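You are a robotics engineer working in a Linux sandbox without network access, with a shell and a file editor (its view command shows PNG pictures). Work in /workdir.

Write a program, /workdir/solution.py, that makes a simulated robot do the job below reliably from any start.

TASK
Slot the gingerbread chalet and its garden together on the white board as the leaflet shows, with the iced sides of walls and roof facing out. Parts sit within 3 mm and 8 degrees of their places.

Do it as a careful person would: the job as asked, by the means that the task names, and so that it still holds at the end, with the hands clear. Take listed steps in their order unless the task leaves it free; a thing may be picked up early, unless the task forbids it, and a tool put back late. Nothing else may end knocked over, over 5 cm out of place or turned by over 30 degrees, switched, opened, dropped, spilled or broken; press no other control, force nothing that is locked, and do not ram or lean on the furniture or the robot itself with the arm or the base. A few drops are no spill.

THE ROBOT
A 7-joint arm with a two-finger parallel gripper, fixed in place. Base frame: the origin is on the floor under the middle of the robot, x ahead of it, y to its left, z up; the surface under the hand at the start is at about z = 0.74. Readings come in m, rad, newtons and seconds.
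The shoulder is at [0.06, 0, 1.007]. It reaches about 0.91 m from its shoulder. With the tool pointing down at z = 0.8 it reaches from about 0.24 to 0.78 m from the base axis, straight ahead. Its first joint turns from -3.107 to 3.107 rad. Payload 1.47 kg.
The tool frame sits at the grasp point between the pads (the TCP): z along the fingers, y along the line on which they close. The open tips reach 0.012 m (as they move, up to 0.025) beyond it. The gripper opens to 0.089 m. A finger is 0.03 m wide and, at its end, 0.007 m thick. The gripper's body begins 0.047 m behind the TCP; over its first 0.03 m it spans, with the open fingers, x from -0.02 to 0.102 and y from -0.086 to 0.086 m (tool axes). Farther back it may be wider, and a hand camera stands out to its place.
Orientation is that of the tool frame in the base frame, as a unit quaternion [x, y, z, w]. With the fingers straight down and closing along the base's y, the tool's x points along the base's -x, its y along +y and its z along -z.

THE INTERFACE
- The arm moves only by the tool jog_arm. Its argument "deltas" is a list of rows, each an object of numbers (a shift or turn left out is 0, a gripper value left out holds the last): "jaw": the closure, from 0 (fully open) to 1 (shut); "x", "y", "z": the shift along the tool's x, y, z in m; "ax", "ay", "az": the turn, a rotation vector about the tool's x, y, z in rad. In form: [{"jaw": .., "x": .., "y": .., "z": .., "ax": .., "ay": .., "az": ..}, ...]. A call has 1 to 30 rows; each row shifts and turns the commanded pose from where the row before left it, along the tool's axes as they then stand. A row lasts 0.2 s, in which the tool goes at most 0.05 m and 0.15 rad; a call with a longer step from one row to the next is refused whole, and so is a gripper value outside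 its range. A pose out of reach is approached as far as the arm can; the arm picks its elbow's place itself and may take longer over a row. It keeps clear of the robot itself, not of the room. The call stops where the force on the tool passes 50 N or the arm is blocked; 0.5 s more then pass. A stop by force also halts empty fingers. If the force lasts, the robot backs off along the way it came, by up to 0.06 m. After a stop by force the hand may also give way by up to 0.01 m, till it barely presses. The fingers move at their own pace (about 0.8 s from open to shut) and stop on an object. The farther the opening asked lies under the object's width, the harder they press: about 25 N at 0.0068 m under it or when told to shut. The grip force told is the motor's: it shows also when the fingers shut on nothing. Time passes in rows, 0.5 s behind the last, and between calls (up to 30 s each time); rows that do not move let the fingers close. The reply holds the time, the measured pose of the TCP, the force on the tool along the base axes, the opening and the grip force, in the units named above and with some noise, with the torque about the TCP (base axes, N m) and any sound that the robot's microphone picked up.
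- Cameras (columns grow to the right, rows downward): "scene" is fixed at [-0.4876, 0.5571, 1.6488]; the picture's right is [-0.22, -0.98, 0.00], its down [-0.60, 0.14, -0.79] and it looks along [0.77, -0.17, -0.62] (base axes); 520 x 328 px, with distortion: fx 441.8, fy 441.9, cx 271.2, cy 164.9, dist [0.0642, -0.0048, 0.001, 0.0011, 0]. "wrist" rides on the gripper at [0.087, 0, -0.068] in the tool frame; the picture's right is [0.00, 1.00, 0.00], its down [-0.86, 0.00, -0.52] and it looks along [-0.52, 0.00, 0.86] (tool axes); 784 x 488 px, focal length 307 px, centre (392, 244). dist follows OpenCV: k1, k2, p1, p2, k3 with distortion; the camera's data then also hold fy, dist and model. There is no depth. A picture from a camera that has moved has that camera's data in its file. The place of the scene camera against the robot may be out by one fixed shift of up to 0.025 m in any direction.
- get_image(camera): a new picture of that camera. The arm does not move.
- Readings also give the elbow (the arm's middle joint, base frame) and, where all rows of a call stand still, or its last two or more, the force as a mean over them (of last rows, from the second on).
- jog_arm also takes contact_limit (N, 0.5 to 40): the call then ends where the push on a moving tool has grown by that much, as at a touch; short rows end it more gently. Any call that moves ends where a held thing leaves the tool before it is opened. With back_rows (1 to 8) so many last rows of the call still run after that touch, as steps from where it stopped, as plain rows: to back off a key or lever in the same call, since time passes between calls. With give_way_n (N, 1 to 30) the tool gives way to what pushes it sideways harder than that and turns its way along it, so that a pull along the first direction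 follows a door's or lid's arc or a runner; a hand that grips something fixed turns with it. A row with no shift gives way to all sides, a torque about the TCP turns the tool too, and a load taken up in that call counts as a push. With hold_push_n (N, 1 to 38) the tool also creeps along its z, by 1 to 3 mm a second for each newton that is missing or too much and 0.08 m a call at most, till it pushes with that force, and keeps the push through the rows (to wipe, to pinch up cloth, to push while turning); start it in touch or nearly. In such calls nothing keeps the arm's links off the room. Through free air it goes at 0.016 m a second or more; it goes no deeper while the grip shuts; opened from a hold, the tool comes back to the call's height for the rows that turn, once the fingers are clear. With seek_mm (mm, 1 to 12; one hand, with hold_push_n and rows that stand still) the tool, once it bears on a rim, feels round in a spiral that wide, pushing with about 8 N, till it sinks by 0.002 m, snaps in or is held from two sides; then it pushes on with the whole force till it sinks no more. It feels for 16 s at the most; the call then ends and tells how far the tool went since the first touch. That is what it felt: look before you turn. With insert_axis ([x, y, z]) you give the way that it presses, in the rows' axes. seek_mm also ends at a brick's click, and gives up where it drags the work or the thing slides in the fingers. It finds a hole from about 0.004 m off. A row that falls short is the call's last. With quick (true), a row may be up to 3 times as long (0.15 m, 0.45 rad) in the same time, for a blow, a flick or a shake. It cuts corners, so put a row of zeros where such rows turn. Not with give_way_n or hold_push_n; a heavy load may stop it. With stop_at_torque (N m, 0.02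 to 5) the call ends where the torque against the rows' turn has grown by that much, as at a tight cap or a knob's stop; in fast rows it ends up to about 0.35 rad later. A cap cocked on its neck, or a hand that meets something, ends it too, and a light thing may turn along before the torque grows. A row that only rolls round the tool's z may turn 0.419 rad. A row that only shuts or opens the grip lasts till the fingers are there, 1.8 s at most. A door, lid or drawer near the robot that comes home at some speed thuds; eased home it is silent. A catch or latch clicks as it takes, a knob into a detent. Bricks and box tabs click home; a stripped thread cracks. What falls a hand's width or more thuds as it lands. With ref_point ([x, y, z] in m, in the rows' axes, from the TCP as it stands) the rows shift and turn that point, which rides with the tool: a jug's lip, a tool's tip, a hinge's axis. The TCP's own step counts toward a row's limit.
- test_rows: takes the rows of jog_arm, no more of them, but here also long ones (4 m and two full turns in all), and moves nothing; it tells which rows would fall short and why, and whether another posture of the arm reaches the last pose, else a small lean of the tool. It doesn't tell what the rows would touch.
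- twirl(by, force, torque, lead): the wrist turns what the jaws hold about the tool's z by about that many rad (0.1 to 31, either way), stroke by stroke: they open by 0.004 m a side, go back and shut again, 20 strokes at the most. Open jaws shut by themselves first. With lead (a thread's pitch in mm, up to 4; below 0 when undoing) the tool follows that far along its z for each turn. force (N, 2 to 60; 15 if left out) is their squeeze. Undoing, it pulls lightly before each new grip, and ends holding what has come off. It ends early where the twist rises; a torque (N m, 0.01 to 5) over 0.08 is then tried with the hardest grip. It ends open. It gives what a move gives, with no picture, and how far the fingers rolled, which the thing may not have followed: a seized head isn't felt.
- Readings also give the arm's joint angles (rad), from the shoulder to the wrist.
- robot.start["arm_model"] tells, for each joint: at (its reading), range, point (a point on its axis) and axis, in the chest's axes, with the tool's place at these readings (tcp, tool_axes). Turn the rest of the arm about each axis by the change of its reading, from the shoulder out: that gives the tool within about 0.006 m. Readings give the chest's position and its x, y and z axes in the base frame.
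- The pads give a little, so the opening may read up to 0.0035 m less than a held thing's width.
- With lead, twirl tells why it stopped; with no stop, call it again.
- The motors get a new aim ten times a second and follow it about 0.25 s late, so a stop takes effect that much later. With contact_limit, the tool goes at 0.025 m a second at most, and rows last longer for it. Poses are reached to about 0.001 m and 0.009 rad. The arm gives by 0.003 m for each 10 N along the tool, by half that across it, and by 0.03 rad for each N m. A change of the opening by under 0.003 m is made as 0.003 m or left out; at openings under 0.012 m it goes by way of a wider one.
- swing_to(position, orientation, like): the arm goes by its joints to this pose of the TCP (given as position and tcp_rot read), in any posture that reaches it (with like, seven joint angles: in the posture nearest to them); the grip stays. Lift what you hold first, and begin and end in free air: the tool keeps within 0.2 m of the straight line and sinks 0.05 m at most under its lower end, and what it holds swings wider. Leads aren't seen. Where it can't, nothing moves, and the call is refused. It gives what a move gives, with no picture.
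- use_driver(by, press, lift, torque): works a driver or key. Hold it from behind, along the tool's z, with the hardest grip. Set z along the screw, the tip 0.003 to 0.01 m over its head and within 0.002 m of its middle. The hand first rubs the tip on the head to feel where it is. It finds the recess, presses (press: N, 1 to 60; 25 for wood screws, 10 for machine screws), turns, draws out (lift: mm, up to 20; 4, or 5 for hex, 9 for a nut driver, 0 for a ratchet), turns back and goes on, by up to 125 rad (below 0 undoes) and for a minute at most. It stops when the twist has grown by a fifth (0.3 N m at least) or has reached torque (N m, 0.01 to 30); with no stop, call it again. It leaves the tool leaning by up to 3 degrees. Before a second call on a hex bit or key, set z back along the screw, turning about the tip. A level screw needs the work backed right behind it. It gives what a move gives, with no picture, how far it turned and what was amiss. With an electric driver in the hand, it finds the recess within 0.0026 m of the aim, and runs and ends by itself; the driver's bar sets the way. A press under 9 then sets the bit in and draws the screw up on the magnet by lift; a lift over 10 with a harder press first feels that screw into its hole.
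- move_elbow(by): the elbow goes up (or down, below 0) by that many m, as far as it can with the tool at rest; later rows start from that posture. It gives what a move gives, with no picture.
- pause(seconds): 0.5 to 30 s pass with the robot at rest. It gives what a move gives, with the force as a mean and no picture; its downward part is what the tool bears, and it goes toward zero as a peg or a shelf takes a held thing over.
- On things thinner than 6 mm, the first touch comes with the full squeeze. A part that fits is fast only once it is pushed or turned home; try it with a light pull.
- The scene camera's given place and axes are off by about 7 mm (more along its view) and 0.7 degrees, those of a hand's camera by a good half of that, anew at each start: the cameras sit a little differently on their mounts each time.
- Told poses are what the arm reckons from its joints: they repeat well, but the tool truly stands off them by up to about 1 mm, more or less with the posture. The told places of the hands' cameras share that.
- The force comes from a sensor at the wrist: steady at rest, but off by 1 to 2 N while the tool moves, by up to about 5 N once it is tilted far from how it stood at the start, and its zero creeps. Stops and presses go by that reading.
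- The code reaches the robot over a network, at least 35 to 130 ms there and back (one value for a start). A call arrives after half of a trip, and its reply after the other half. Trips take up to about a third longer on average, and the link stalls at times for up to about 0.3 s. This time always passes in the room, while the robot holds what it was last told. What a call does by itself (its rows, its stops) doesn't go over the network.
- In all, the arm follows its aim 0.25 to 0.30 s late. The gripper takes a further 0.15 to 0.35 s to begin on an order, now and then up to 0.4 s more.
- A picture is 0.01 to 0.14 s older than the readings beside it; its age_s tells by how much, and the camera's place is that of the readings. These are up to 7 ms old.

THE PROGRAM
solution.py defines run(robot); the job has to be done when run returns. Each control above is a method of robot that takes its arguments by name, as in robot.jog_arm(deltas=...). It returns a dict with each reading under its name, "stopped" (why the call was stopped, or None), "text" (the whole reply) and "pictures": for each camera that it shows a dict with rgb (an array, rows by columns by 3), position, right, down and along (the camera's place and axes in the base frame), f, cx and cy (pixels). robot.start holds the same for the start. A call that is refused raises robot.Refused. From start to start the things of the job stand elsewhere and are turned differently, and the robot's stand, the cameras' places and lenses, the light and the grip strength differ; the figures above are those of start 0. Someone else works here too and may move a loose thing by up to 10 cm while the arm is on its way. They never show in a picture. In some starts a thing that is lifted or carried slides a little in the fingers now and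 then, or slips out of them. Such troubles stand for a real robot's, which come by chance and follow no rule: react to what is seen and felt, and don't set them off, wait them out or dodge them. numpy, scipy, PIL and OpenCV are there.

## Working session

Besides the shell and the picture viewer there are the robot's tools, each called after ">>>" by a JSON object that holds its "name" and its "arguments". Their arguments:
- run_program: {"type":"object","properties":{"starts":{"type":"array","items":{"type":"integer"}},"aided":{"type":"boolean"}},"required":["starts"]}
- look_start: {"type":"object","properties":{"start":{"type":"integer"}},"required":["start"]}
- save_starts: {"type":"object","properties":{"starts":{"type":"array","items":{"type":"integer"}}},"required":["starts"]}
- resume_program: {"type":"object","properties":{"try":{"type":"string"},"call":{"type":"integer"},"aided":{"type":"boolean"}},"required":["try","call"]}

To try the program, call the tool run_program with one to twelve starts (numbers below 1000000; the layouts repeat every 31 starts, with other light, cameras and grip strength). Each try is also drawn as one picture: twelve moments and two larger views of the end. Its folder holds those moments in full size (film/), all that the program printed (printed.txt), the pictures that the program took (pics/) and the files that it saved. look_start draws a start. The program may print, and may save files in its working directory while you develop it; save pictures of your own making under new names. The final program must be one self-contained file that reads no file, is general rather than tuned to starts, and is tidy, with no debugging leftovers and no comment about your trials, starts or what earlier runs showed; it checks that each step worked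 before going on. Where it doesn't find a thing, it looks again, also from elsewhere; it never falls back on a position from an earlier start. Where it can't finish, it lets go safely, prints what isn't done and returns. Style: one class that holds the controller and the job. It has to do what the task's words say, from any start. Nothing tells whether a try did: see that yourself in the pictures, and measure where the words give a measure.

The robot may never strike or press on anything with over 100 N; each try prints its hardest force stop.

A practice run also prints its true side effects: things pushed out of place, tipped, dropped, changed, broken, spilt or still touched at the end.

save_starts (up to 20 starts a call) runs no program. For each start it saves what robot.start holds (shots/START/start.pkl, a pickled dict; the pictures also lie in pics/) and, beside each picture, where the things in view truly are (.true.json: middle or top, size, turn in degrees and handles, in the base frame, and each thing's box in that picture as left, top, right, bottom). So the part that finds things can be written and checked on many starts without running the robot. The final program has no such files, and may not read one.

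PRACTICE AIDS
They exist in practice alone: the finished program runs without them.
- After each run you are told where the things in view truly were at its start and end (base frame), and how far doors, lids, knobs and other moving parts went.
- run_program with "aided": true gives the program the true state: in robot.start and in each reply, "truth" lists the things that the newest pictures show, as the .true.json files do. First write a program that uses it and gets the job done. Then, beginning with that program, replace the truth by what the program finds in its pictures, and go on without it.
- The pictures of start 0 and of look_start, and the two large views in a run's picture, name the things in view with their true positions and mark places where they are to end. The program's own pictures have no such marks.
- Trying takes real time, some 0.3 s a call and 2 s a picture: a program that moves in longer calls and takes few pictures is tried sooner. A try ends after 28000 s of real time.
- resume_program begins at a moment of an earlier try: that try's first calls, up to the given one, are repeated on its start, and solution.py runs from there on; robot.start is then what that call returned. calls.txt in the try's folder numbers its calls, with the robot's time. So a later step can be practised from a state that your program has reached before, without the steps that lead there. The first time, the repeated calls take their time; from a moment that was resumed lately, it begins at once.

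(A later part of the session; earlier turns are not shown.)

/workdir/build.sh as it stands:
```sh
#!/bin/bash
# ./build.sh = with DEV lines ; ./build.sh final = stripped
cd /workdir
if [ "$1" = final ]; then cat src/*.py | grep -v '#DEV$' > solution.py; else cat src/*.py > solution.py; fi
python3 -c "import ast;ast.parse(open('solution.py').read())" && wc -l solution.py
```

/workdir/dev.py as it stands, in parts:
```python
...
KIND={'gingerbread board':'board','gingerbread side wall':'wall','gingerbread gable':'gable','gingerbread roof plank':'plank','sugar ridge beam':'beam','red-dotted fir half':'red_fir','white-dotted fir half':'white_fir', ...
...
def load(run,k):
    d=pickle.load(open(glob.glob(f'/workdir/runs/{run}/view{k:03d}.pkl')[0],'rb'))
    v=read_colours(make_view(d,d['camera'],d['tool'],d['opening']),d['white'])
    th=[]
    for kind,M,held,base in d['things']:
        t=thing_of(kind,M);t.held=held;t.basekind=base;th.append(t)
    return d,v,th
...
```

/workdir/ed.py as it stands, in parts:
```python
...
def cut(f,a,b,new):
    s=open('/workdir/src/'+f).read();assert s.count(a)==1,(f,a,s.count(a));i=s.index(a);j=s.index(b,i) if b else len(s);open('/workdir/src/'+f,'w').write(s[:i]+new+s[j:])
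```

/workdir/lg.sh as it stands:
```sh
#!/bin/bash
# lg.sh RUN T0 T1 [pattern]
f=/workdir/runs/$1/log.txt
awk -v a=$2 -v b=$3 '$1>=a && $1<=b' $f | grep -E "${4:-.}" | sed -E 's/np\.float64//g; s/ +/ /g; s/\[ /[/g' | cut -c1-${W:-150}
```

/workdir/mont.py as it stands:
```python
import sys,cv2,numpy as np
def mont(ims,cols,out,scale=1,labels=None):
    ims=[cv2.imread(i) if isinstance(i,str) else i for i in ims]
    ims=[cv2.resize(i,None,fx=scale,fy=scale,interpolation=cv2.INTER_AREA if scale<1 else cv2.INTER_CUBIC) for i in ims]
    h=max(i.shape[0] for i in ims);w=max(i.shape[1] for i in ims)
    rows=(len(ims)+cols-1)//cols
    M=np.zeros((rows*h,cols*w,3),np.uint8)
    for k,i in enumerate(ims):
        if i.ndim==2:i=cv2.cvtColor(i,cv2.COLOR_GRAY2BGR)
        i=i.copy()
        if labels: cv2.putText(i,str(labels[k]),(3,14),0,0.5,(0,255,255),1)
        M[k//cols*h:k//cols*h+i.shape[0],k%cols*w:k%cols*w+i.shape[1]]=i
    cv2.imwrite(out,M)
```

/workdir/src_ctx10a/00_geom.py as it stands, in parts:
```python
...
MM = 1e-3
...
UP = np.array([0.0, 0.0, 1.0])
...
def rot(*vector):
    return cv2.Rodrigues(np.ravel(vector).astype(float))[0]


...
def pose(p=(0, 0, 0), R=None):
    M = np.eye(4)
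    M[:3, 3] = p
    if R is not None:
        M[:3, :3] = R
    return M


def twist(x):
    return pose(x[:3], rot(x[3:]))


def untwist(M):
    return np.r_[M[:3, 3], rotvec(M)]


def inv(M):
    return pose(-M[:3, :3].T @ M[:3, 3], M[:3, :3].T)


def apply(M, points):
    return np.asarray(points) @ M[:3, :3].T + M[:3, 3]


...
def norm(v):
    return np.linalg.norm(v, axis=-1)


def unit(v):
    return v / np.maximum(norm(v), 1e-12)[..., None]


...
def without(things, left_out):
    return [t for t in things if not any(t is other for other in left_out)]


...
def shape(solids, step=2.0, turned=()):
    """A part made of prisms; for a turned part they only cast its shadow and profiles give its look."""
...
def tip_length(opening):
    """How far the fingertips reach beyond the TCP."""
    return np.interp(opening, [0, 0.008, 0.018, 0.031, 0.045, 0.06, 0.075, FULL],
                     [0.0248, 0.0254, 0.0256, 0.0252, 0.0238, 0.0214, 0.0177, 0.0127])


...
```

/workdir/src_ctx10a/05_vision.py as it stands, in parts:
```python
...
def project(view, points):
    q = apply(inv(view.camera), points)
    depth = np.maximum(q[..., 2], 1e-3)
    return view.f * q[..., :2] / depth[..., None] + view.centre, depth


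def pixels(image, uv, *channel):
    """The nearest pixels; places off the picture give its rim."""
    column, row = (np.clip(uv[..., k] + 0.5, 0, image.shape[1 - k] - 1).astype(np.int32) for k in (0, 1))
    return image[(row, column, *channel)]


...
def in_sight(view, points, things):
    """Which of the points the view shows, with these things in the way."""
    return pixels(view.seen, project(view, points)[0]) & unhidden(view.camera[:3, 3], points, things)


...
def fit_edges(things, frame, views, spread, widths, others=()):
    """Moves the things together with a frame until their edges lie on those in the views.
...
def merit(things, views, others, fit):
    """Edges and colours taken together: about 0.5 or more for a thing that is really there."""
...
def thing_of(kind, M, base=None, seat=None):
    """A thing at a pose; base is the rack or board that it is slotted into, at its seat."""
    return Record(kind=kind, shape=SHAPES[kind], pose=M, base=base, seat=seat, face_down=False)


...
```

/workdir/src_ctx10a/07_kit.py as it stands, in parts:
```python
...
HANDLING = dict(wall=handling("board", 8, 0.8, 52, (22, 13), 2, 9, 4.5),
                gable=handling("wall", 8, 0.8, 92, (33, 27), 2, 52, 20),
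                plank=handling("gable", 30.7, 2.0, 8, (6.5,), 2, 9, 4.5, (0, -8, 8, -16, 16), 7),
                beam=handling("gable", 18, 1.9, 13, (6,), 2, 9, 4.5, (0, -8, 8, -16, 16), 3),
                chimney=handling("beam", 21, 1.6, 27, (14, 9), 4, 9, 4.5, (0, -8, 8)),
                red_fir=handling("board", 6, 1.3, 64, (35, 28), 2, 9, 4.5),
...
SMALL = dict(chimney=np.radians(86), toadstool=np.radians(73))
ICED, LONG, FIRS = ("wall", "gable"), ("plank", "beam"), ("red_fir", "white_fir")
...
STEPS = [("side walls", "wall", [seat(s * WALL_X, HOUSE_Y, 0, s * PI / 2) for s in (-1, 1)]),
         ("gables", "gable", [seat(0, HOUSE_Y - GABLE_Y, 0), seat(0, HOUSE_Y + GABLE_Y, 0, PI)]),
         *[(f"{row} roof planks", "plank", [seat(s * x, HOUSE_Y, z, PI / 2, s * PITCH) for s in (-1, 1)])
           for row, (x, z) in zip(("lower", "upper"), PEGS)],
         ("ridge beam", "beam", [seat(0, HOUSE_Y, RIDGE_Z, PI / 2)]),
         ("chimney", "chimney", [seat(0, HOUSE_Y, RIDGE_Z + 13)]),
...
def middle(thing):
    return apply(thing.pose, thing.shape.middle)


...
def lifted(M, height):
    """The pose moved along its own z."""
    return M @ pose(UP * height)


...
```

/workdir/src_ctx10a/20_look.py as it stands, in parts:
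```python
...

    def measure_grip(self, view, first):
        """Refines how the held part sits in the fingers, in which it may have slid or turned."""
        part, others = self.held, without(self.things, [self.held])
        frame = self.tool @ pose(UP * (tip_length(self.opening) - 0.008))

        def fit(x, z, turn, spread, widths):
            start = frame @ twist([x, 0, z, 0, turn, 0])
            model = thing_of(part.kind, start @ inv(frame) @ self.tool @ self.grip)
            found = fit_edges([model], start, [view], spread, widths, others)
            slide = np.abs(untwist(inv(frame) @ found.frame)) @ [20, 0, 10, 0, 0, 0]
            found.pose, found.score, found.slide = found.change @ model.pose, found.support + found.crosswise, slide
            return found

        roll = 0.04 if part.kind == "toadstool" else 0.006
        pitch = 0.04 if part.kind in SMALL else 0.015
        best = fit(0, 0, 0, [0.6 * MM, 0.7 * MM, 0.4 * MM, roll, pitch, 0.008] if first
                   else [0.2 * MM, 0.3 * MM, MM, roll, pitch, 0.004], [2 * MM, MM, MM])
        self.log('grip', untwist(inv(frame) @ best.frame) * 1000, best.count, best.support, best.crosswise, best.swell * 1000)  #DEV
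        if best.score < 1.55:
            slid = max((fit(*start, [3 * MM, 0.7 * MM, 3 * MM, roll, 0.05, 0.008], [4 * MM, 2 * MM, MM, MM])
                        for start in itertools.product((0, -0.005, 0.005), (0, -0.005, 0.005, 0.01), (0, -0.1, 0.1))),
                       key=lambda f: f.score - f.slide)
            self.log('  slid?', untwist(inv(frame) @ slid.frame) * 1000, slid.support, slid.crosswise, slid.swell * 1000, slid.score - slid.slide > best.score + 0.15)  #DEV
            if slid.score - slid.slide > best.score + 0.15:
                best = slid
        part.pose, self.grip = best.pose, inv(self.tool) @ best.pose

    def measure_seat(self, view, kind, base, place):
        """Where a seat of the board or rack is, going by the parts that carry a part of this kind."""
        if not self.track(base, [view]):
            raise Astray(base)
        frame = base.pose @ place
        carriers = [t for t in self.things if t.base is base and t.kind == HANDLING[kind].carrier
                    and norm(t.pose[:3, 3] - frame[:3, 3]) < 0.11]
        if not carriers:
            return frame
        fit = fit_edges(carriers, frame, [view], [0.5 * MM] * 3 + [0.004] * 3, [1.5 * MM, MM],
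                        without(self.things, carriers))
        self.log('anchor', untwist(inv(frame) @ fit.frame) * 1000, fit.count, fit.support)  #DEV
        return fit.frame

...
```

```bash
cd /workdir; python3 - <<'E'
exec(open('ed.py').read())
cut('20_look.py','    def measure_grip(self, view, first):','    def measure_seat','''    def measure_grip(self, view, first):
        """Refines how the held part sits in the fingers, in which it may have slid or turned.

        A flat part shows only edge on, where a turn looks like a slide; it is taken to slide along its height."""
        part, others = self.held, without(self.things, [self.held])
        frame = self.tool @ pose(UP * (tip_length(self.opening) - 0.008))
        roll = 0.04 if part.kind == "toadstool" else 0.006
        pitch = 0.04 if part.kind in SMALL else 0.004 if part.kind in FIRS else 0.015
        if part.kind in ICED + FIRS:
            frame = frame @ pose(R=rot(0, np.arctan2(-self.tool[2, 0], -self.tool[2, 2]), 0))
            starts = [(0, z * MM, 0) for z in range(-8, 21, 4)]
            loosely = [0.6 * MM, 0.7 * MM, 3 * MM, roll, pitch, 0.008], [2 * MM, MM, MM]
        else:
            starts = itertools.product((0, -0.005, 0.005), (0, -0.005, 0.005, 0.01), (0, -0.1, 0.1))
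            loosely = [3 * MM, 0.7 * MM, 3 * MM, roll, 0.05, 0.008], [4 * MM, 2 * MM, MM, MM]

        def fit(x, z, turn, spread, widths):
            start = frame @ twist([x, 0, z, 0, turn, 0])
            model = thing_of(part.kind, start @ inv(frame) @ self.tool @ self.grip)
            found = fit_edges([model], start, [view], spread, widths, others)
            slide = np.abs(untwist(inv(frame) @ found.frame)) @ [20, 0, 10, 0, 0, 0]
            found.pose, found.score, found.slide = found.change @ model.pose, found.support + found.crosswise, slide
            return found

        best = fit(0, 0, 0, [0.6 * MM, 0.7 * MM, 0.4 * MM, roll, pitch, 0.008] if first
                   else [0.2 * MM, 0.3 * MM, MM, roll, pitch, 0.004], [2 * MM, MM, MM])
        self.log('grip', untwist(inv(frame) @ best.frame) * 1000, best.count, best.support, best.crosswise, best.swell * 1000)  #DEV
        if best.score < 1.55:
            slid = max((fit(*start, *loosely) for start in starts), key=lambda f: f.score - f.slide)
            self.log('  slid?', untwist(inv(frame) @ slid.frame) * 1000, slid.support, slid.crosswise, slid.swell * 1000, slid.score - slid.slide > best.score + 0.2)  #DEV
            if slid.score - slid.slide > best.score + 0.2:
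                best = slid
        part.pose, self.grip = best.pose, inv(self.tool) @ best.pose

''')
E
cat > t44.py <<'E'
from dev import *
import sys,os
def feats(kind,frame,views,others):
    way=HANDLING[kind]
    starts = [lifted(frame, height) for height in np.arange(0, max(way.guided, way.short) + 5 * MM, 3 * MM)]
    fits = [fit_edges([thing_of(kind, M)], M, views, [MM, MM, 2 * MM, 0.03, 0.03, 0.015],[3 * MM, 2 * MM, MM], others) for M in starts]
    fit = max(fits, key=lambda f: f.support - 10 * abs((inv(frame) @ f.frame)[2, 3]))
    off = untwist(inv(frame) @ fit.frame)
    t=thing_of(kind,fit.frame)
    f=t.shape.faces;P=apply(t.pose,f[:,0]+.2*MM*f[:,1]);N=f[:,1]@t.pose[:3,:3].T;vals=[];cols=[]
    for v in views:
        ok=((unit(v.camera[:3,3]-P)*N).sum(1)>.2)&in_sight(v,P,[t]+others)
        vals.append(pixels(v.looks,project(v,P[ok])[0],t.shape.face_colours[ok]));cols.append(t.shape.face_colours[ok])
    vals,cols=np.concatenate(vals),np.concatenate(cols)
    per=[vals[cols==c].mean() for c in sorted(set(t.shape.face_colours)) if (cols==c).sum()>3]
    return dict(support=fit.support,count=fit.count,z=off[2],tilt=norm(off[3:5]),lat=norm(off[:2]),share=vals.mean() if len(vals) else 0,least=min(per,default=0),per=per,n=len(vals),merit=merit([t],views,others,fit))
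if __name__=='__main__':
  R=[]
  for run in sys.argv[2:]:
    run=os.path.basename(run)
    n=len(glob.glob(f'runs/{run}/view*.pkl'))
    log=open(f'runs/{run}/log.txt').read()
    # groups of four close views
    groups=[];ev=[l.split() for l in log.split('\n') if l]
    vs=[]
    for w in ev:
        if len(w)<2: continue
        if w[1]=='view': vs.append(int(w[2]))
        elif w[1] in('EARLY','swung','POSTURE'): pass
        else:
            if len(vs)>=4 and vs[0]>12: groups.append(vs[-4:])
            vs=[]
    for g in groups+[[k] for k in range(55,n,3)]:
        L=[load(run,k) for k in g];V=[l[1] for l in L];th=L[-1][2]
        B=[t for t in th if t.kind=='board']
        if not B: continue
        B=B[0]
        for name,kind,seats in STEPS[2:]:
            for s in seats:
                frame=B.pose@s
                there=[t for t in th if t.kind==kind and t.basekind=='board' and norm(t.pose[:3,3]-frame[:3,3])<3*MM]
                if any(t.kind==kind and norm(t.pose[:3,3]-frame[:3,3])<.08 and t.basekind!='board' for t in th): continue
                if sum(t.kind==HANDLING[kind].carrier and (t.basekind=='board' or t.kind=='board') for t in th)<(2 if kind in LONG+('white_fir',) else 1): continue
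                tr=[t for t in L[-1][0]['truth'] or [] if KIND.get(t['name'])==kind]
                truly=any(norm(np.array(t['centre'])-middle(thing_of(kind,frame)))<4*MM for t in tr)
                if there and not truly and len(g)==1: continue
                if len(g)==1 and (not pixels(V[0].seen,project(V[0],frame[:3,3])[0]) or norm(frame[:3,3]-V[0].camera[:3,3])>.3): continue
                f=feats(kind,frame,V,without(th,there));f.update(run=run,g=g,kind=kind,there=truly);R.append(f)
  pickle.dump(R,open(sys.argv[1],'wb'))
E
export OMP_NUM_THREADS=1; (timeout 570 python3 t44.py s1.pkl runs/031_start1[56][0-5] runs/030_start154 > o1.txt 2>&1 &  timeout 570 python3 t44.py s2.pkl runs/031_start16[6-9] runs/031_start17? runs/030_start142 > o2.txt 2>&1; wait); cat o1.txt o2.txt; ls -la s1.pkl s2.pkl
```

```text
-rw-r--r-- 1 agent agent 240505 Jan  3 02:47 s1.pkl
-rw-r--r-- 1 agent agent 211033 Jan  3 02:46 s2.pkl
```

```bash
cd /workdir; cat > t45.py <<'E'
import pickle,numpy as np
R=pickle.load(open('s1.pkl','rb'))+pickle.load(open('s2.pkl','rb'))
np.set_printoptions(precision=2,suppress=True,linewidth=170)
for kind in ('plank','beam','chimney','red_fir','white_fir','toadstool'):
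  for multi in (True,False):
    for there in (True,False):
        r=[x for x in R if x['kind']==kind and x['there']==there and (len(x['g'])>1)==multi and x['count']>15]
        if not r: continue
        q=[0,5,50] if there else [50,95,100]
        print(f"{kind:9s} {'4v' if multi else '1v'} {'there ' if there else 'absent'} {len(r):3d}",*[f"{k} {np.percentile([x[k] for x in r],q)}" for k in ('support','share','least','merit')])
E
python3 t45.py
```

```text
plank     4v there  295 support [0.53 0.8  0.92] share [0.   0.34 0.59] least [0.   0.29 0.59] merit [-0.39 -0.05  0.29]
plank     4v absent  60 support [0.31 0.72 0.86] share [0.48 0.81 0.98] least [0.48 0.81 0.98] merit [0.02 0.1  0.26]
plank     1v there  688 support [0.16 0.81 0.91] share [0.   0.28 0.6 ] least [0.   0.28 0.6 ] merit [-0.32 -0.03  0.22]
plank     1v absent  53 support [0.51 0.77 0.81] share [0.55 0.77 0.97] least [0.55 0.77 0.97] merit [0.01 0.11 0.25]
beam      4v there   60 support [0.85 0.89 0.96] share [0.23 0.31 0.57] least [0.23 0.31 0.57] merit [-0.02  0.05  0.27]
beam      4v absent  29 support [0.36 0.5  0.58] share [0.05 0.2  0.22] least [0.05 0.2  0.22] merit [-0.03  0.02  0.02]
beam      1v there  132 support [0.78 0.85 0.95] share [0.03 0.15 0.47] least [0.03 0.15 0.47] merit [-0.33 -0.16  0.1 ]
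beam      1v absent  51 support [0.61 0.77 0.8 ] share [0.06 0.32 0.43] least [0.06 0.32 0.43] merit [-0.08 -0.01  0.05]
chimney   4v there   23 support [0.77 0.83 0.91] share [0.56 0.62 0.73] least [0.28 0.3  0.68] merit [0.06 0.09 0.31]
chimney   4v absent  31 support [0.53 0.75 0.89] share [0.18 0.3  0.39] least [0.02 0.14 0.15] merit [-0.07 -0.01  0.  ]
chimney   1v there   66 support [0.78 0.84 0.91] share [0.03 0.5  0.8 ] least [0.   0.07 0.74] merit [-0.35 -0.15  0.35]
chimney   1v absent  33 support [0.63 0.76 0.9 ] share [0.17 0.68 0.7 ] least [0.01 0.68 0.7 ] merit [-0.07  0.01  0.02]
red_fir   4v there  100 support [0.8  0.82 0.93] share [0.36 0.41 0.66] least [0.36 0.41 0.66] merit [-0.46 -0.03  0.29]
red_fir   4v absent 110 support [0.12 0.27 0.59] share [0. 0. 0.] least [0. 0. 0.] merit [-0.01 -0.    0.  ]
red_fir   1v there  108 support [0.78 0.82 0.92] share [0.18 0.45 0.69] least [0.18 0.45 0.69] merit [-0.14  0.02  0.35]
red_fir   1v absent 164 support [0.17 0.39 0.5 ] share [0. 0. 0.] least [0. 0. 0.] merit [-0.02 -0.01  0.  ]
white_fir 4v there   92 support [0.69 0.83 0.93] share [0.05 0.37 0.64] least [0.05 0.37 0.64] merit [-0.23  0.17  0.33]
white_fir 4v absent   1 support [0.24 0.24 0.24] share [0.15 0.15 0.15] least [0.15 0.15 0.15] merit [0.01 0.01 0.01]
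white_fir 1v there   68 support [0.78 0.81 0.91] share [0.24 0.59 0.82] least [0.24 0.59 0.82] merit [-0.12 -0.06  0.32]
white_fir 1v absent  24 support [0.24 0.49 0.55] share [0.21 0.41 0.48] least [0.21 0.41 0.48] merit [-0.04  0.01  0.02]
toadstool 4v there   43 support [0.7  0.79 0.9 ] share [0.5  0.57 0.73] least [0.   0.   0.08] merit [0.22 0.27 0.41]
toadstool 4v absent  51 support [0.24 0.32 0.4 ] share [0.13 0.27 0.87] least [0.   0.   0.91] merit [-0.02 -0.    0.01]
toadstool 1v there    9 support [0.74 0.76 0.82] share [0.34 0.41 0.69] least [0.   0.   0.09] merit [0.08 0.12 0.31]
toadstool 1v absent  65 support [0.29 0.41 0.45] share [0.04 0.2  0.49] least [0. 0. 0.] merit [-0.06 -0.    0.  ]
```

```bash
cd /workdir; cat > solution.py <<'E'
import numpy as np
def run(robot):
    def chim(tag,r):
        s=robot.get_image(camera="scene")
        c=[t for t in s.get('truth') or [] if 'chimney' in t['name']]
        print(tag,round(r['t'],1),np.round(r['position'],3),'F',np.round(r['ft_force'],1),r['stopped'],[(t['centre'],t['tilt']) for t in c])
    r=robot.pause(seconds=0.5);chim('start',r)
    r=robot.pause(seconds=5);chim('waited',r)
    for k in range(8):
        r=robot.jog_arm(deltas=[dict(z=0.009)]*2 if k<7 else [dict(z=0.004)]*3,contact_limit=4);chim('down',r)
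    for k in range(3):
        r=robot.pause(seconds=5);chim('waited',r)
E
```

```text
(no output)
```

>>> {"name": "resume_program", "arguments": {"try": "036_start206", "call": 950, "aided": true}}

```text
start 206: the program ran to its end; ended at 1137 s after 26 calls; force stops 0; side effects: ginger fir foot is still touched; picture: runs/037_start206/film.png
truly, at the start (base frame, m): gingerbread board middle [0.334, 0.342, 0.748], turned -43.0 degrees; gingerbread side wall middle [0.088, 0.465, 0.783], turned -56.0 degrees; gingerbread gable middle [0.162, 0.515, 0.798], turned -56.0 degrees; gingerbread side wall middle [0.125, 0.49, 0.783], turned -56.0 degrees; gingerbread gable middle [0.199, 0.541, 0.798], turned -56.0 degrees; gingerbread roof plank middle [0.306, 0.17, 0.744], turned -131.0 degrees; gingerbread roof plank middle [0.443, 0.079, 0.744], turned 24.0 degrees; gingerbread roof plank middle [0.495, 0.185, 0.744], turned 46.0 degrees; gingerbread roof plank middle [0.598, 0.325, 0.744], turned -154.0 degrees; sugar ridge beam middle [0.625, 0.165, 0.746], turned 36.0 degrees; red-dotted fir half middle [0.267, 0.638, 0.789], turned -44.0 degrees; white-dotted fir half middle [0.317, 0.589, 0.784], turned -44.0 degrees; red-dotted fir half middle [0.367, 0.54, 0.789], turned -44.0 degrees; white-dotted fir half middle [0.417, 0.491, 0.784], turned -44.0 degrees; gingerbread chimney middle [0.262, 0.19, 0.767], turned -164.0 degrees; marzipan toadstool middle [0.659, 0.238, 0.759], turned -110.0 degrees
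truly, at the end (base frame, m): gingerbread board middle [0.334, 0.342, 0.748], turned -43.0 degrees; gingerbread side wall middle [0.318, 0.391, 0.777], turned -133.0 degrees; gingerbread gable middle [0.323, 0.329, 0.802], turned -43.0 degrees; gingerbread gable middle [0.38, 0.391, 0.802], turned 137.0 degrees; gingerbread roof plank middle [0.425, 0.288, 0.76], turned 139.0 degrees; gingerbread roof plank middle [0.311, 0.398, 0.819], turned 137.0 degrees; gingerbread roof plank middle [0.332, 0.378, 0.834], turned -43.0 degrees; sugar ridge beam middle [0.352, 0.36, 0.845], turned -43.0 degrees; red-dotted fir half middle [0.267, 0.638, 0.789], turned -44.0 degrees; white-dotted fir half middle [0.317, 0.589, 0.784], turned -44.0 degrees; red-dotted fir half middle [0.221, 0.361, 0.804], turned -43.0 degrees; white-dotted fir half middle [0.417, 0.491, 0.784], turned -44.0 degrees; gingerbread chimney middle [0.284, 0.433, 0.775], turned 40.0 degrees; wall holder middle [0.144, 0.503, 0.751], turned -56.0 degrees; fir holder middle [0.37, 0.537, 0.751], turned -44.0 degrees
start 1103.7 [0.222 0.36  0.969] F [1.  0.9 0.1] None [([0.284, 0.433, 0.775], 180)]
waited 1109.3 [0.222 0.36  0.969] F [ 0.6  0.7 -0.1] None [([0.284, 0.433, 0.775], 180)]
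down 1110.7 [0.223 0.36  0.95 ] F [0.7 0.6 0.3] None [([0.284, 0.433, 0.775], 180)]
down 1112.2 [0.222 0.36  0.934] F [0.7 0.8 0.4] None [([0.284, 0.433, 0.775], 180)]
down 1113.6 [0.222 0.36  0.915] F [0.9 0.8 0.3] None [([0.284, 0.433, 0.775], 180)]
down 1115.0 [0.221 0.361 0.897] F [0.2 0.5 0.2] None [([0.284, 0.433, 0.775], 180)]
down 1116.3 [0.222 0.36  0.879] F [0.7 0.4 0.2] None [([0.284, 0.433, 0.775], 180)]
down 1117.7 [0.221 0.36  0.861] F [0.5 0.7 0.2] None [([0.284, 0.433, 0.775], 180)]
down 1119.1 [0.221 0.361 0.843] F [0.7 0.8 0.4] None [([0.284, 0.433, 0.775], 180)]
down 1120.3 [0.221 0.361 0.831] F [0.9 0.7 0.3] None [([0.284, 0.433, 0.775], 180)]
waited 1126.0 [0.221 0.361 0.831] F [0.8 0.8 0.3] None [([0.284, 0.433, 0.775], 180)]
waited 1131.6 [0.221 0.361 0.831] F [0.8 0.7 0.2] None [([0.284, 0.433, 0.775], 180)]
waited 1137.2 [0.221 0.361 0.831] F [0.8 0.7 0.1] None [([0.284, 0.433, 0.775], 180)]
```

```bash
cd /workdir; ./build.sh; ls runs/037_start206/film runs/037_start206/pics | tr '\n' ' '; python3 - <<'E'
import glob,cv2
from mont import mont
fs=sorted(glob.glob('runs/037_start206/film/*.png'))
im=cv2.imread(fs[0]);print(im.shape)
h,w=im.shape[:2]
mont([cv2.imread(f)[int(.3*h):int(.75*h),int(.35*w):int(.75*w)] for f in fs[4:]],4,'v/a.png',1.4,[f.split('/')[-1] for f in fs[4:]])
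E
```

```text
2183 solution.py
runs/037_start206/film: 00_0s.png 01_72s.png 02_143s.png 03_219s.png 04_336s.png 05_513s.png 06_782s.png 07_963s.png 08_1109s.png 09_1115s.png 10_1120s.png 11_1137s.png  runs/037_start206/pics: 1005_wrist.json 1005_wrist.png 1007_scene.json 1007_scene.png 1009_scene.json 1009_scene.png 1011_scene.json 1011_scene.png 1013_scene.json 1013_scene.png 1015_scene.json 1015_scene.png 1017_scene.json 1017_scene.png 1019_scene.json 1019_scene.png 1021_scene.json 1021_scene.png 1023_scene.json 1023_scene.png 1025_scene.json 1025_scene.png 1027_scene.json 1027_scene.png 1029_scene.json 1029_scene.png 1031_scene.json 1031_scene.png (400, 640, 3)
```

View /workdir/v/a.png

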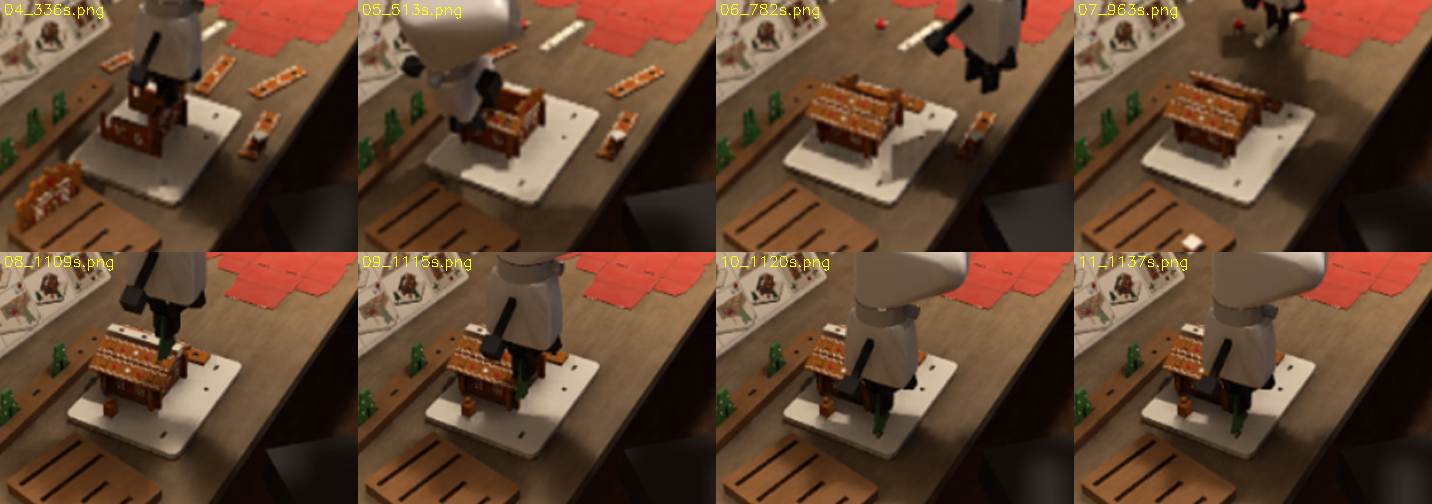

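```bash
cd /workdir; python3 - <<'E'
from dev import *
run='030_start154';prev=None
for k in range(84,112):
    d=pickle.load(open(f'runs/{run}/view{k:03d}.pkl','rb'))
    c=[t for t in d['truth'] or [] if 'chimney' in t['name']]
    m=[t for t in d['things'] if t[0]=='chimney'];h=[t[0] for t in d['things'] if t[2]]
    print(k,h,(d['tool'][:3,3]*1000).round(),'true',[(t['centre'],t['tilt']) for t in c],'seat in tool',m and (apply(inv(d['tool']),apply(m[0][1],[0,0,.028]))*1000).round())
E
grep -E "view (9[0-9]|10[0-9])$|DOWN|PLAN|PRESS|EARLY" runs/030_start154/log.txt | awk '$1>900' | head -40 | cut -c1-90
```

```text
84 ['chimney'] [494. 314. 930.] true [([0.494, 0.314, 0.896], 1)] seat in tool [-0. -0. 15.]
85 ['chimney'] [495. 316. 924.] true [([0.495, 0.316, 0.89], 1)] seat in tool [ 0.  0. 15.]
86 ['chimney'] [495. 315. 896.] true [([0.495, 0.315, 0.862], 0)] seat in tool [ 0.  0. 15.]
87 [] [495. 315. 945.] true [([0.495, 0.315, 0.862], 0)] seat in tool [-0.  0. 65.]
88 [] [533. 504. 932.] true [([0.495, 0.315, 0.862], 0)] seat in tool [-116. -155.   51.]
89 [] [540. 511. 872.] true [([0.495, 0.315, 0.862], 0)] seat in tool [-116. -164.  -10.]
90 ['red_fir'] [364. 322. 969.] true [([0.495, 0.315, 0.862], 0)] seat in tool [-97.  88.  88.]
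91 ['red_fir'] [363. 323. 837.] true [([0.495, 0.315, 0.862], 0)] seat in tool [-98.  87. -43.]
92 ['red_fir'] [365. 322. 811.] true [([0.474, 0.341, 0.848], 121)] seat in tool [-97.  86. -69.]
93 [] [364. 322. 860.] true [([0.475, 0.34, 0.847], 114)] seat in tool [-97.  87. -19.]
94 [] [440. 607. 934.] true [([0.475, 0.34, 0.847], 114)] seat in tool [257. 152. -36.]
95 [] [445. 617. 876.] true [([0.475, 0.34, 0.847], 114)] seat in tool [241. 163. -92.]
96 ['red_fir'] [499. 187. 971.] true [([0.475, 0.34, 0.847], 114)] seat in tool [-58. -87. 118.]
97 ['red_fir'] [499. 186. 841.] true [([0.475, 0.34, 0.847], 114)] seat in tool [-102.  -87.   -6.]
98 ['red_fir'] [500. 187. 828.] true [([0.475, 0.34, 0.847], 114)] seat in tool [-107.  -85.  -16.]
99 [] [499. 186. 877.] true [([0.475, 0.34, 0.847], 114)] seat in tool [-90. -87.  29.]
100 [] [580. 454. 936.] true [([0.475, 0.34, 0.847], 114)] seat in tool [ -48. -157.   55.]
101 [] [587. 458. 862.] true [([0.475, 0.34, 0.847], 114)] seat in tool [ -47. -165.  -17.]
102 ['white_fir'] [365. 322. 982.] true [([0.475, 0.34, 0.847], 114)] seat in tool [ 88.  97. 101.]
103 ['white_fir'] [365. 322. 916.] true [([0.475, 0.34, 0.847], 114)] seat in tool [86. 97. 37.]
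104 ['white_fir'] [364. 322. 845.] true [([0.475, 0.34, 0.847], 114)] seat in tool [ 88.  96. -36.]
105 [] [365. 322. 894.] true [([0.475, 0.34, 0.847], 114)] seat in tool [88. 95. 13.]
106 [] [488. 553. 933.] true [([0.475, 0.34, 0.847], 114)] seat in tool [-189. -152.   20.]
107 [] [496. 561. 865.] true [([0.475, 0.34, 0.847], 114)] seat in tool [-179. -164.  -45.]
108 ['white_fir'] [499. 183. 983.] true [([0.475, 0.34, 0.847], 114)] seat in tool [ 71. -96. 118.]
109 ['white_fir'] [497. 180. 912.] true [([0.475, 0.34, 0.847], 114)] seat in tool [ 84. -97.  51.]
110 ['white_fir'] [497. 180. 844.] true [([0.474, 0.34, 0.847], 114)] seat in tool [ 99. -97. -14.]
111 [] [497. 180. 893.] true [([0.474, 0.34, 0.847], 114)] seat in tool [ 88. -96.  34.]
927.8   DOWN chimney [0. 0.] 0.6 short 0.0
931.0 PLAN red_fir 0.49 0.0 [ 0.   -0.    0.05  0.    3.14  0.  ] board
956.4 view 90
962.6 view 91
980.0 view 92
980.0   DOWN red_fir [0. 0.] 1.4 short 0.0
983.2 view 93
983.2 PLAN red_fir 2.28 0.0 [ 0.02  0.    0.05 -3.09  0.    0.55] board
992.3 view 94
995.6 view 95
1010.7 view 96
1016.9 view 97
1021.3 view 98
1021.3   DOWN red_fir [0. 0.] 0.26 short 0.0
1025.0 view 99
1025.0 PLAN white_fir 2.49 14.0 [0.   0.   0.08 0.   3.14 0.  ] board
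1033.5 view 100
1037.4 view 101
1050.1 view 102
1053.8 view 103
1113.5 view 104
1113.5   DOWN white_fir [0. 0.] 11.53 short 14.0
1116.8 view 105
1116.8 PLAN white_fir 3.27 12.0 [-0.01 -0.    0.08 -0.    2.97 -0.  ] board
1122.4 view 106
1126.1 view 107
1141.2 view 108
1145.5 view 109
1206.9   DOWN white_fir [0. 0.] 15.13 short 12.0
1210.1 PLAN toadstool 3.32 0.0 [-0.    0.    0.04  2.13 -2.13 -0.19] board
1261.9   DOWN toadstool [0. 0.] 0.43 short 0.0
1314.6   PRESSED -4.79
```

```bash
cd /workdir; W=120 ./lg.sh 030_start154 956 984 | grep -v track; python3 - <<'E'
from dev import *
import os
for run in sorted(glob.glob('runs/03[01]_start*')+glob.glob('runs/028_start*')):
    n=len(glob.glob(f'{run}/view*.pkl'));out=[];last=None
    for k in range(75,n):
        d=pickle.load(open(f'{run}/view{k:03d}.pkl','rb'))
        m=[t for t in d['things'] if t[0]=='chimney' and t[3]=='board'];h=[t[0] for t in d['things'] if t[2]]
        if m and h==['red_fir']: last=(apply(inv(d['tool']),apply(m[0][1],[0,0,.028]))*1000).round().astype(int).tolist()
        elif last: out.append(last);last=None
    print(os.path.basename(run),out)
E
```

```text
956.4 view 90
956.4 grip [0.14 0.24 0.1 -2.29 -1.99 1.67] 54 0.93 0.89 -0.14
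956.4 held err [0.4 -0. 0.2] tilt 0 yaw -45.0 board err [-1. 0. 0.4] tilt 0 yaw -45.0 to go [1.36 -0.17 158.47 3.15 1.79
962.6 view 91
962.6 grip [-0.01 -0.07 0.03 -0.54 -0.65 -0.03] 53 0.93 0.89 -0.15
962.6 held err [0.4 -0.4 0.6] tilt 0 yaw -45.0 board err [0.5 -0.2 -0.2] tilt 0 yaw -45.0 to go [-1.59 -0.5 28.2 0.52 6.
965.4 creep 15.15 [0.36 -0.24 0. ] [0. 0. 0.] 4.0 m
966.2 creep 15.05 [0.36 -0.24 0. ] [-0.01 -0.27 0.06] 4.5 
967.0 creep 13.84 [-0.43 0.65 -0.01] [0.09 0.08 0.15] 4.2 
967.9 creep 12.75 [0.08 -0.16 0. ] [0.17 -0.23 -0.08] 4.7 
968.7 creep 11.65 [0.09 -0.27 0. ] [0.24 -0.19 0.03] 4.3 
969.5 creep 10.64 [-0.01 -0.08 0. ] [-0.01 -0.05 -0.37] 4.0 
970.3 creep 10.74 [-0.01 -0.08 0. ] [-0.21 -0.14 -0.2 ] 4.7 
971.1 creep 9.45 [-0. -0.19 0. ] [0.03 0.29 0.14] 4.1 
971.9 creep 8.44 [0.11 -0.1 0. ] [-0.07 0.03 0.11] 4.2 
972.7 creep 7.45 [0.11 -0.3 0. ] [-0.06 -0.08 0.09] 4.6 
973.5 creep 6.15 [0.42 -0.11 0. ] [0.15 0.24 0.27] 4.6 
975.4 creep 5.64 [0.02 0.38 -0. ] [-0.2 0.26 -0.11] 4.5 m
976.2 creep 4.54 [0.03 0.27 -0. ] [0.06 0.04 0.04] 4.2 
978.1 creep 3.84 [-0.47 0.17 -0. ] [-0.07 -0.01 0.18] 5.0 m
980.0 creep 3.74 [-0.67 0.07 -0. ] [-0.04 -0.23 2.54] 4.6 m
980.0 view 92
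980.0 grip [0.01 -0.12 -0.23 2.67 3.57 -0.71] 52 0.95 0.95 -0.12
980.0 held err [0. -0.4 -0. ] tilt 1 yaw -45.0 board err [0.5 -0.5 0.1] tilt 0 yaw -45.0 to go [0.03 0.08 1.4 -3.39 4.21
980.0 DOWN red_fir [0. 0.] 1.4 short 0.0
983.2 view 93
983.2 misfit red_fir [0.54 -0.15 0.93 -3.55 10.84 1.18] 131 [0.93, 0.93, 0.92, 0.83] err [-0.4 -0.1 -0.6] tilt 0 yaw -45
983.2 PLAN red_fir 2.28 0.0 [0.02 0. 0.05 -3.09 0. 0.55] board
028_start18 [[-96, 88, -68], [-96, -87, -70]]
028_start21 [[-96, 87, -69], [-96, -88, -70]]
028_start25 [[-96, 88, -69], [-112, -86, -29]]
028_start4 []
028_start7 [[-97, -88, -71], [107, -87, -51]]
028_start9 [[-96, 88, -69], [-112, -88, -28]]
030_start126 [[-97, -87, -69], [99, -87, -61]]
030_start127 [[-97, 87, -70], [-103, -87, -48]]
030_start128 [[-96, 87, -71], [-106, -88, -49]]
030_start132 [[-98, 86, -69], [-96, -86, -69]]
030_start133 [[-97, 87, -71], [-59, -87, 117], [-97, -87, -68]]
030_start142 [[-96, 86, -70], [-96, -87, -68]]
030_start149 [[-96, 88, -69], [-112, -87, -29]]
030_start154 [[-97, 86, -69], [-107, -85, -16]]
031_start155 [[-166, -123, -50], [-96, 87, 88], [-105, -87, -49]]
031_start156 [[-97, 87, -71], [-95, -87, -71]]
031_start160 [[-96, 88, -69], [-96, -87, -69]]
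031_start161 [[-96, 88, -70]]
031_start162 [[-96, -86, -63], [-197, -199, -92], [105, -87, -47]]
031_start165 [[-96, 86, -63], [-96, -86, -68]]
031_start166 [[-95, 86, -70], [-96, -87, -71]]
031_start167 [[-97, 88, -69], [-98, -86, -69]]
031_start168 [[-97, 88, -69], [-96, -87, -70]]
031_start169 [[-97, 87, -59], [-95, -86, -65]]
031_start170 [[-95, 87, -71], [107, 86, -50]]
031_start171 [[-97, 88, -68], [106, 88, -50]]
```

```bash
cd /workdir; grep -v '#DEV$' src/30_plan.py
```

```text
    # ------------------------------------------------------------------ planning

    def outline_with(self, extra):
        """The outline, seen from above, round the things, the places where planks lay and some extra points."""
        points = np.vstack([cloud(self.things)[::5], *extra] + [spot[:3, 3] for spot in self.vacant])
        return cv2.convexHull(points[:, :2].astype(np.float32))

    def clear_area(self):
        """The area between the robot and the things, where nothing unknown stands."""
        return self.outline_with([SHOULDER])

    def crowding(self, M, opening, points, axis, least):
        """A cost for the hand's nearness to the points as it comes along the axis; infinite if it won't fit."""
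        low = hand_corners(M, opening)[:, 2] - self.table
        if low.min() < 0.5 * MM or low[16:].min() < 4 * MM:
            return np.inf
        gap = 1.0
        for back in [0 * axis, 0.015 * axis, 0.04 * axis] + [SLANT * axis + 0.03 * UP] * int(axis[2] < 0.95):
            gap = min(gap, clearance(shifted(M, back), opening, points))
            if gap < least:
                return np.inf
        return (max(0.0, 4 * MM - gap) / (2 * MM)) ** 2

    def comes_free(self, part, axis):
        """Whether nothing hangs over a part in this direction."""
        points, normals = np.moveaxis(part.shape.faces, 1, 0)
        points = apply(part.pose, spread_out(points[normals @ part.pose[:3, :3].T @ axis > 0.2], 60)) + 6 * MM * axis
        return unhidden(middle(part) + axis, points, without(self.things, [part])).all()

    def takes(self, part, options):
        """Those of the grips that have room to take the part and to draw it out, roughly the best first."""
        area, around = self.clear_area(), cloud(self.things)
        around = around[norm(around - middle(part)) < 0.18]
        straight = [upward(part)] * int(upward(part)[2] > 0.6 and self.comes_free(part, upward(part)))
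        options = [(cost + strain(M) + trespass(M, area), M, width) for cost, M, width in options]
        options = [option for option in options if option[0] < np.inf]
        for cost, M, width in sorted(options, key=lambda option: option[0]):
            backward = M[2, 2] > -0.9 if part.kind in SMALL else upward(part)[2] < 0.95
            for axis in straight + [-M[:3, 2]] * int(backward):
                crowding = self.crowding(M, width + 2 * ROOM, around, axis, MM)
                if crowding < np.inf and self.comes_free(part, axis):
                    grip = inv(M) @ part.pose
                    yield Record(part=part, cost=cost, crowding=crowding, grip=grip, width=width, axis=axis)
                    break

    def best_takes(self, part, options):
        return sorted(itertools.islice(self.takes(part, options), 12), key=lambda take: take.cost + take.crowding)

    def plan(self, part, base, seats):
        """The best way to take the part to one of the seats of the board or rack, or None."""
        way, area, scene = HANDLING[part.kind], self.clear_area(), cloud(without(self.things, [part]))
        turns = [np.eye(3)] if part.kind in ICED else spins(part.kind)[::2 if part.kind == "toadstool" else 1]
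        ends = []
        for place in seats:
            frame = base.pose @ place
            near = scene[(norm(scene - frame[:3, 3]) < 0.2) & (scene[:, 2] > frame[2, 3] - 0.04)]
            ends += [(place, pose(R=turn), frame, near) for turn in turns]
        best, least_rest = Record(cost=np.inf), 0.0
        for take in self.takes(part, () if part.face_down else grips(part)):
            if take.cost + least_rest >= best.cost:
                break
            puts = [frame @ turn @ inv(take.grip) for _, turn, frame, _ in ends]
            doubts = [6 if base is self.board else 2 * abs(put[:3, 1] @ base.pose[:3, 0]) for put in puts]
            totals = [take.cost + take.crowding + strain(put) + trespass(put, area) + steep(take) * doubt
                      for put, doubt in zip(puts, doubts)]
            for k in np.argsort(totals):
                place, turn, frame, near = ends[k]
                if totals[k] + least_rest >= best.cost:
                    break
                for short in np.arange(0, way.short + MM / 2, MM):
                    rest = self.crowding(shifted(puts[k], frame[:3, 2] * short), take.width + 2 * ROOM, near,
                                         frame[:3, 2], 0.4 * MM)
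                    if rest < np.inf:
                        rest = min(rest, 1.5) + 2.5 * short / way.entry
                        if totals[k] + rest < best.cost:
                            least_rest = 0.8 * rest if way.short else 0.0
                            best = Record(cost=totals[k] + rest, take=take, base=base, seat=place, turn=turn,
                                          short=short)
                        break
        return best if best.cost < np.inf else None

    def plan_parking(self, part):
        """The best way to stand a loose part in a free slot of a rack, or None."""
        return cheapest(self.plan(part, rack, slots) for rack, slots in self.free_slots(part.kind)
                        if slots and part.base is None)

    def plan_onward(self, part):
        """The best way to take a part to its seat, or else to a rack, out of which it comes more easily."""
        direct = self.plan(part, self.board, self.open_seats(part.kind))
        parking = self.plan_parking(part) if direct is None or direct.cost > 7.5 else None
        if parking:
            parking.cost += 4
        return cheapest([direct, parking])

    def prospect(self, part):
        """A cost for getting on with a loose part from where it is, straight away or else by lifting it out."""
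        if part.face_down:
            ways = [take.cost + take.crowding for take in self.takes(part, turning_grips(part))]
        else:
            ways = [plan.cost for plan in [self.plan_onward(part)] if plan]
        if ways:
            return min(ways)
        return next((25 + take.cost + take.crowding for take in self.takes(part, rough_grips(part))), np.inf)

    def spots(self, part):
        """Level frames on which a part may be laid: where planks lay before, or on the emptied rack of the walls."""
        racks = [t.pose for t in self.things if t.kind == "wall_rack" and len(self.group(t)) == 1 and part.kind in LONG]
        return [frame @ pose(R=rot(0, 0, k * PI / 4)) for frame in self.vacant + racks for k in range(8)]

    def room_to_lay(self, part, M, path, width):
        """A cost for laying the part at this pose with the hand on this path; infinite if there is no room."""
        laid, points, area = thing_of(part.kind, M), cloud(without(self.things, [part])), self.clear_area()
        points = points[norm(points - M[:3, 3]) < 0.25]
        cost = max(strain(put) + trespass(put, area) for put in path)
        beside = points[points[:, 2] > cloud([laid])[:, 2].min() + 2 * MM]
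        if cost == np.inf or outline_gap(laid, beside) < (0.03 if part.kind in SMALL else 0.01):
            return np.inf
        return cost + max(self.crowding(put, width + 2 * ROOM, points, UP, 0.5 * MM) for put in path)

    def plan_stopover(self, part, anyway):
        """A take, and a pose on a free spot from which the part goes on more easily; None if there is none."""
        start, onward = part.pose, None if anyway else self.plan_onward(part)
        best = (onward.cost - 2 if onward else np.inf, None)
        for take in self.best_takes(part, rough_grips(part))[:1 if onward else None]:
            loosed, laid = laying(take)
            for spot in self.spots(part):
                part.pose = spot @ laid
                cost = self.room_to_lay(part, spot @ loosed, [spot @ loosed @ inv(take.grip)], take.width)
                if cost < best[0]:
                    best = min(best, (cost + self.prospect(part), (take, spot @ loosed)), key=lambda option: option[0])
            part.pose = start
            if best[1]:
                return best[1]

    def plan_turnover(self, plank):
        """A take, a spot and the hand's path over it for turning a plank face up; None if there is none."""
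        for take in self.best_takes(plank, turning_grips(plank)):
            cost, spot = min(((self.room_to_lay(plank, spot, turning_path(spot), take.width), spot)
                              for spot in self.spots(plank)), key=lambda option: option[0], default=(np.inf, None))
            if cost < np.inf:
                return take, spot

    def small_ones_by(self, part, gap):
        """The loose small parts that stand on the part or within the gap of it."""
        return [t for t in without(self.things, [part])
                if t.kind in SMALL and t.base is None and outline_gap(part, cloud([t])) < gap]

    def neighbours(self, part):
        """The firs and loose small parts that may be in the way of taking a part, the nearest first."""
        firs = [t for t in without(self.things, [part]) if t.kind in FIRS and t.base is not self.board]
        gaps = [(outline_gap(part, cloud([t])), t) for t in firs + self.small_ones_by(part, 0.05)]
        return [t for gap, t in sorted(gaps, key=lambda entry: entry[0]) if gap < 0.05]

    def fingering(self, part, shift):
        """A pose, leaning as little as may be, in which the closed tips rest on the middle of a lying part."""
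        skin, points, options = cloud([part]), cloud(without(self.things, [part])), []
        top = np.r_[middle(part)[:2], skin[norm(level(skin - middle(part))) < 8 * MM, 2].max()]
        yaw = np.arctan2(part.pose[1, 0] - part.pose[0, 1], part.pose[0, 0] + part.pose[1, 1])
        points = points[norm(points - top) < 0.32]
        for turn, lean in itertools.product(np.arange(8) * PI / 4, np.radians(np.r_[10:55:5, -10:-55:-5])):
            R = downward(yaw + turn) @ rot(lean, 0, 0)
            tips = hand_corners(pose(R=R), 0.0)[:16]
            M = pose(top - tips[np.argsort(tips[:, 2])[:2]].mean(0), R)
            options.append((abs(lean) + 1.5 * abs(np.sin(turn)) + strain(shifted(M, UP * 0.02)), M))
        best = (np.inf, None)
        for cost, M in sorted(options, key=lambda option: option[0]):
            for share, axis in ((0, -M[:3, 2]), (0.5, -M[:3, 2]), (1, UP)):
                if cost < best[0]:
                    cost += self.crowding(shifted(M, share * shift), 0.0, points, axis, 2 * MM)
            best = min(best, (cost, M), key=lambda option: option[0])
        return best[1]

    def plan_drag(self, part):
        """A shift over free ground, among the other things, that makes a lying part easier to take; or None."""
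        start, points, heights = part.pose, cloud(without(self.things, [part])), cloud([part])[:, 2]
        if heights.max() > self.table + 0.045 or np.ptp(heights) > 0.028:
            return None
        points = points[(points[:, 2] > heights.min() + 2 * MM) & (points[:, 2] < heights.max() + 4 * MM)]
        inward, best = unit(level(SHOULDER - middle(part))), (self.prospect(part) - 1, None)
        least, ground, flat = min(outline_gap(part, points), 0.008), self.outline_with([]), start
        if part.kind in LONG and 0.7 < start[2, 2] < 0.995:
            flat = shifted(resting(part.kind, rot(0, 0, np.arctan2(start[1, 0], start[0, 0]))).pose,
                           np.r_[middle(part)[:2], self.table])
        for angle in sorted(np.arange(-7, 9) * PI / 8, key=abs):
            for steps in range(1, 13):
                shift = 0.01 * steps * rot(0, 0, angle) @ inward
                part.pose = shifted(start, shift)
                if outline_gap(part, points) < least - MM or beyond(ground, middle(part)) > 0 or 0.15 * steps > best[0]:
                    break
                part.pose = shifted(flat, shift)
                cost = self.prospect(part) + 0.15 * steps if steps % 2 == 0 else np.inf
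                part.pose = start
                if cost < best[0] and self.fingering(part, shift) is not None:
                    best = (cost, shift)
        part.pose = start
        return best[1]
```

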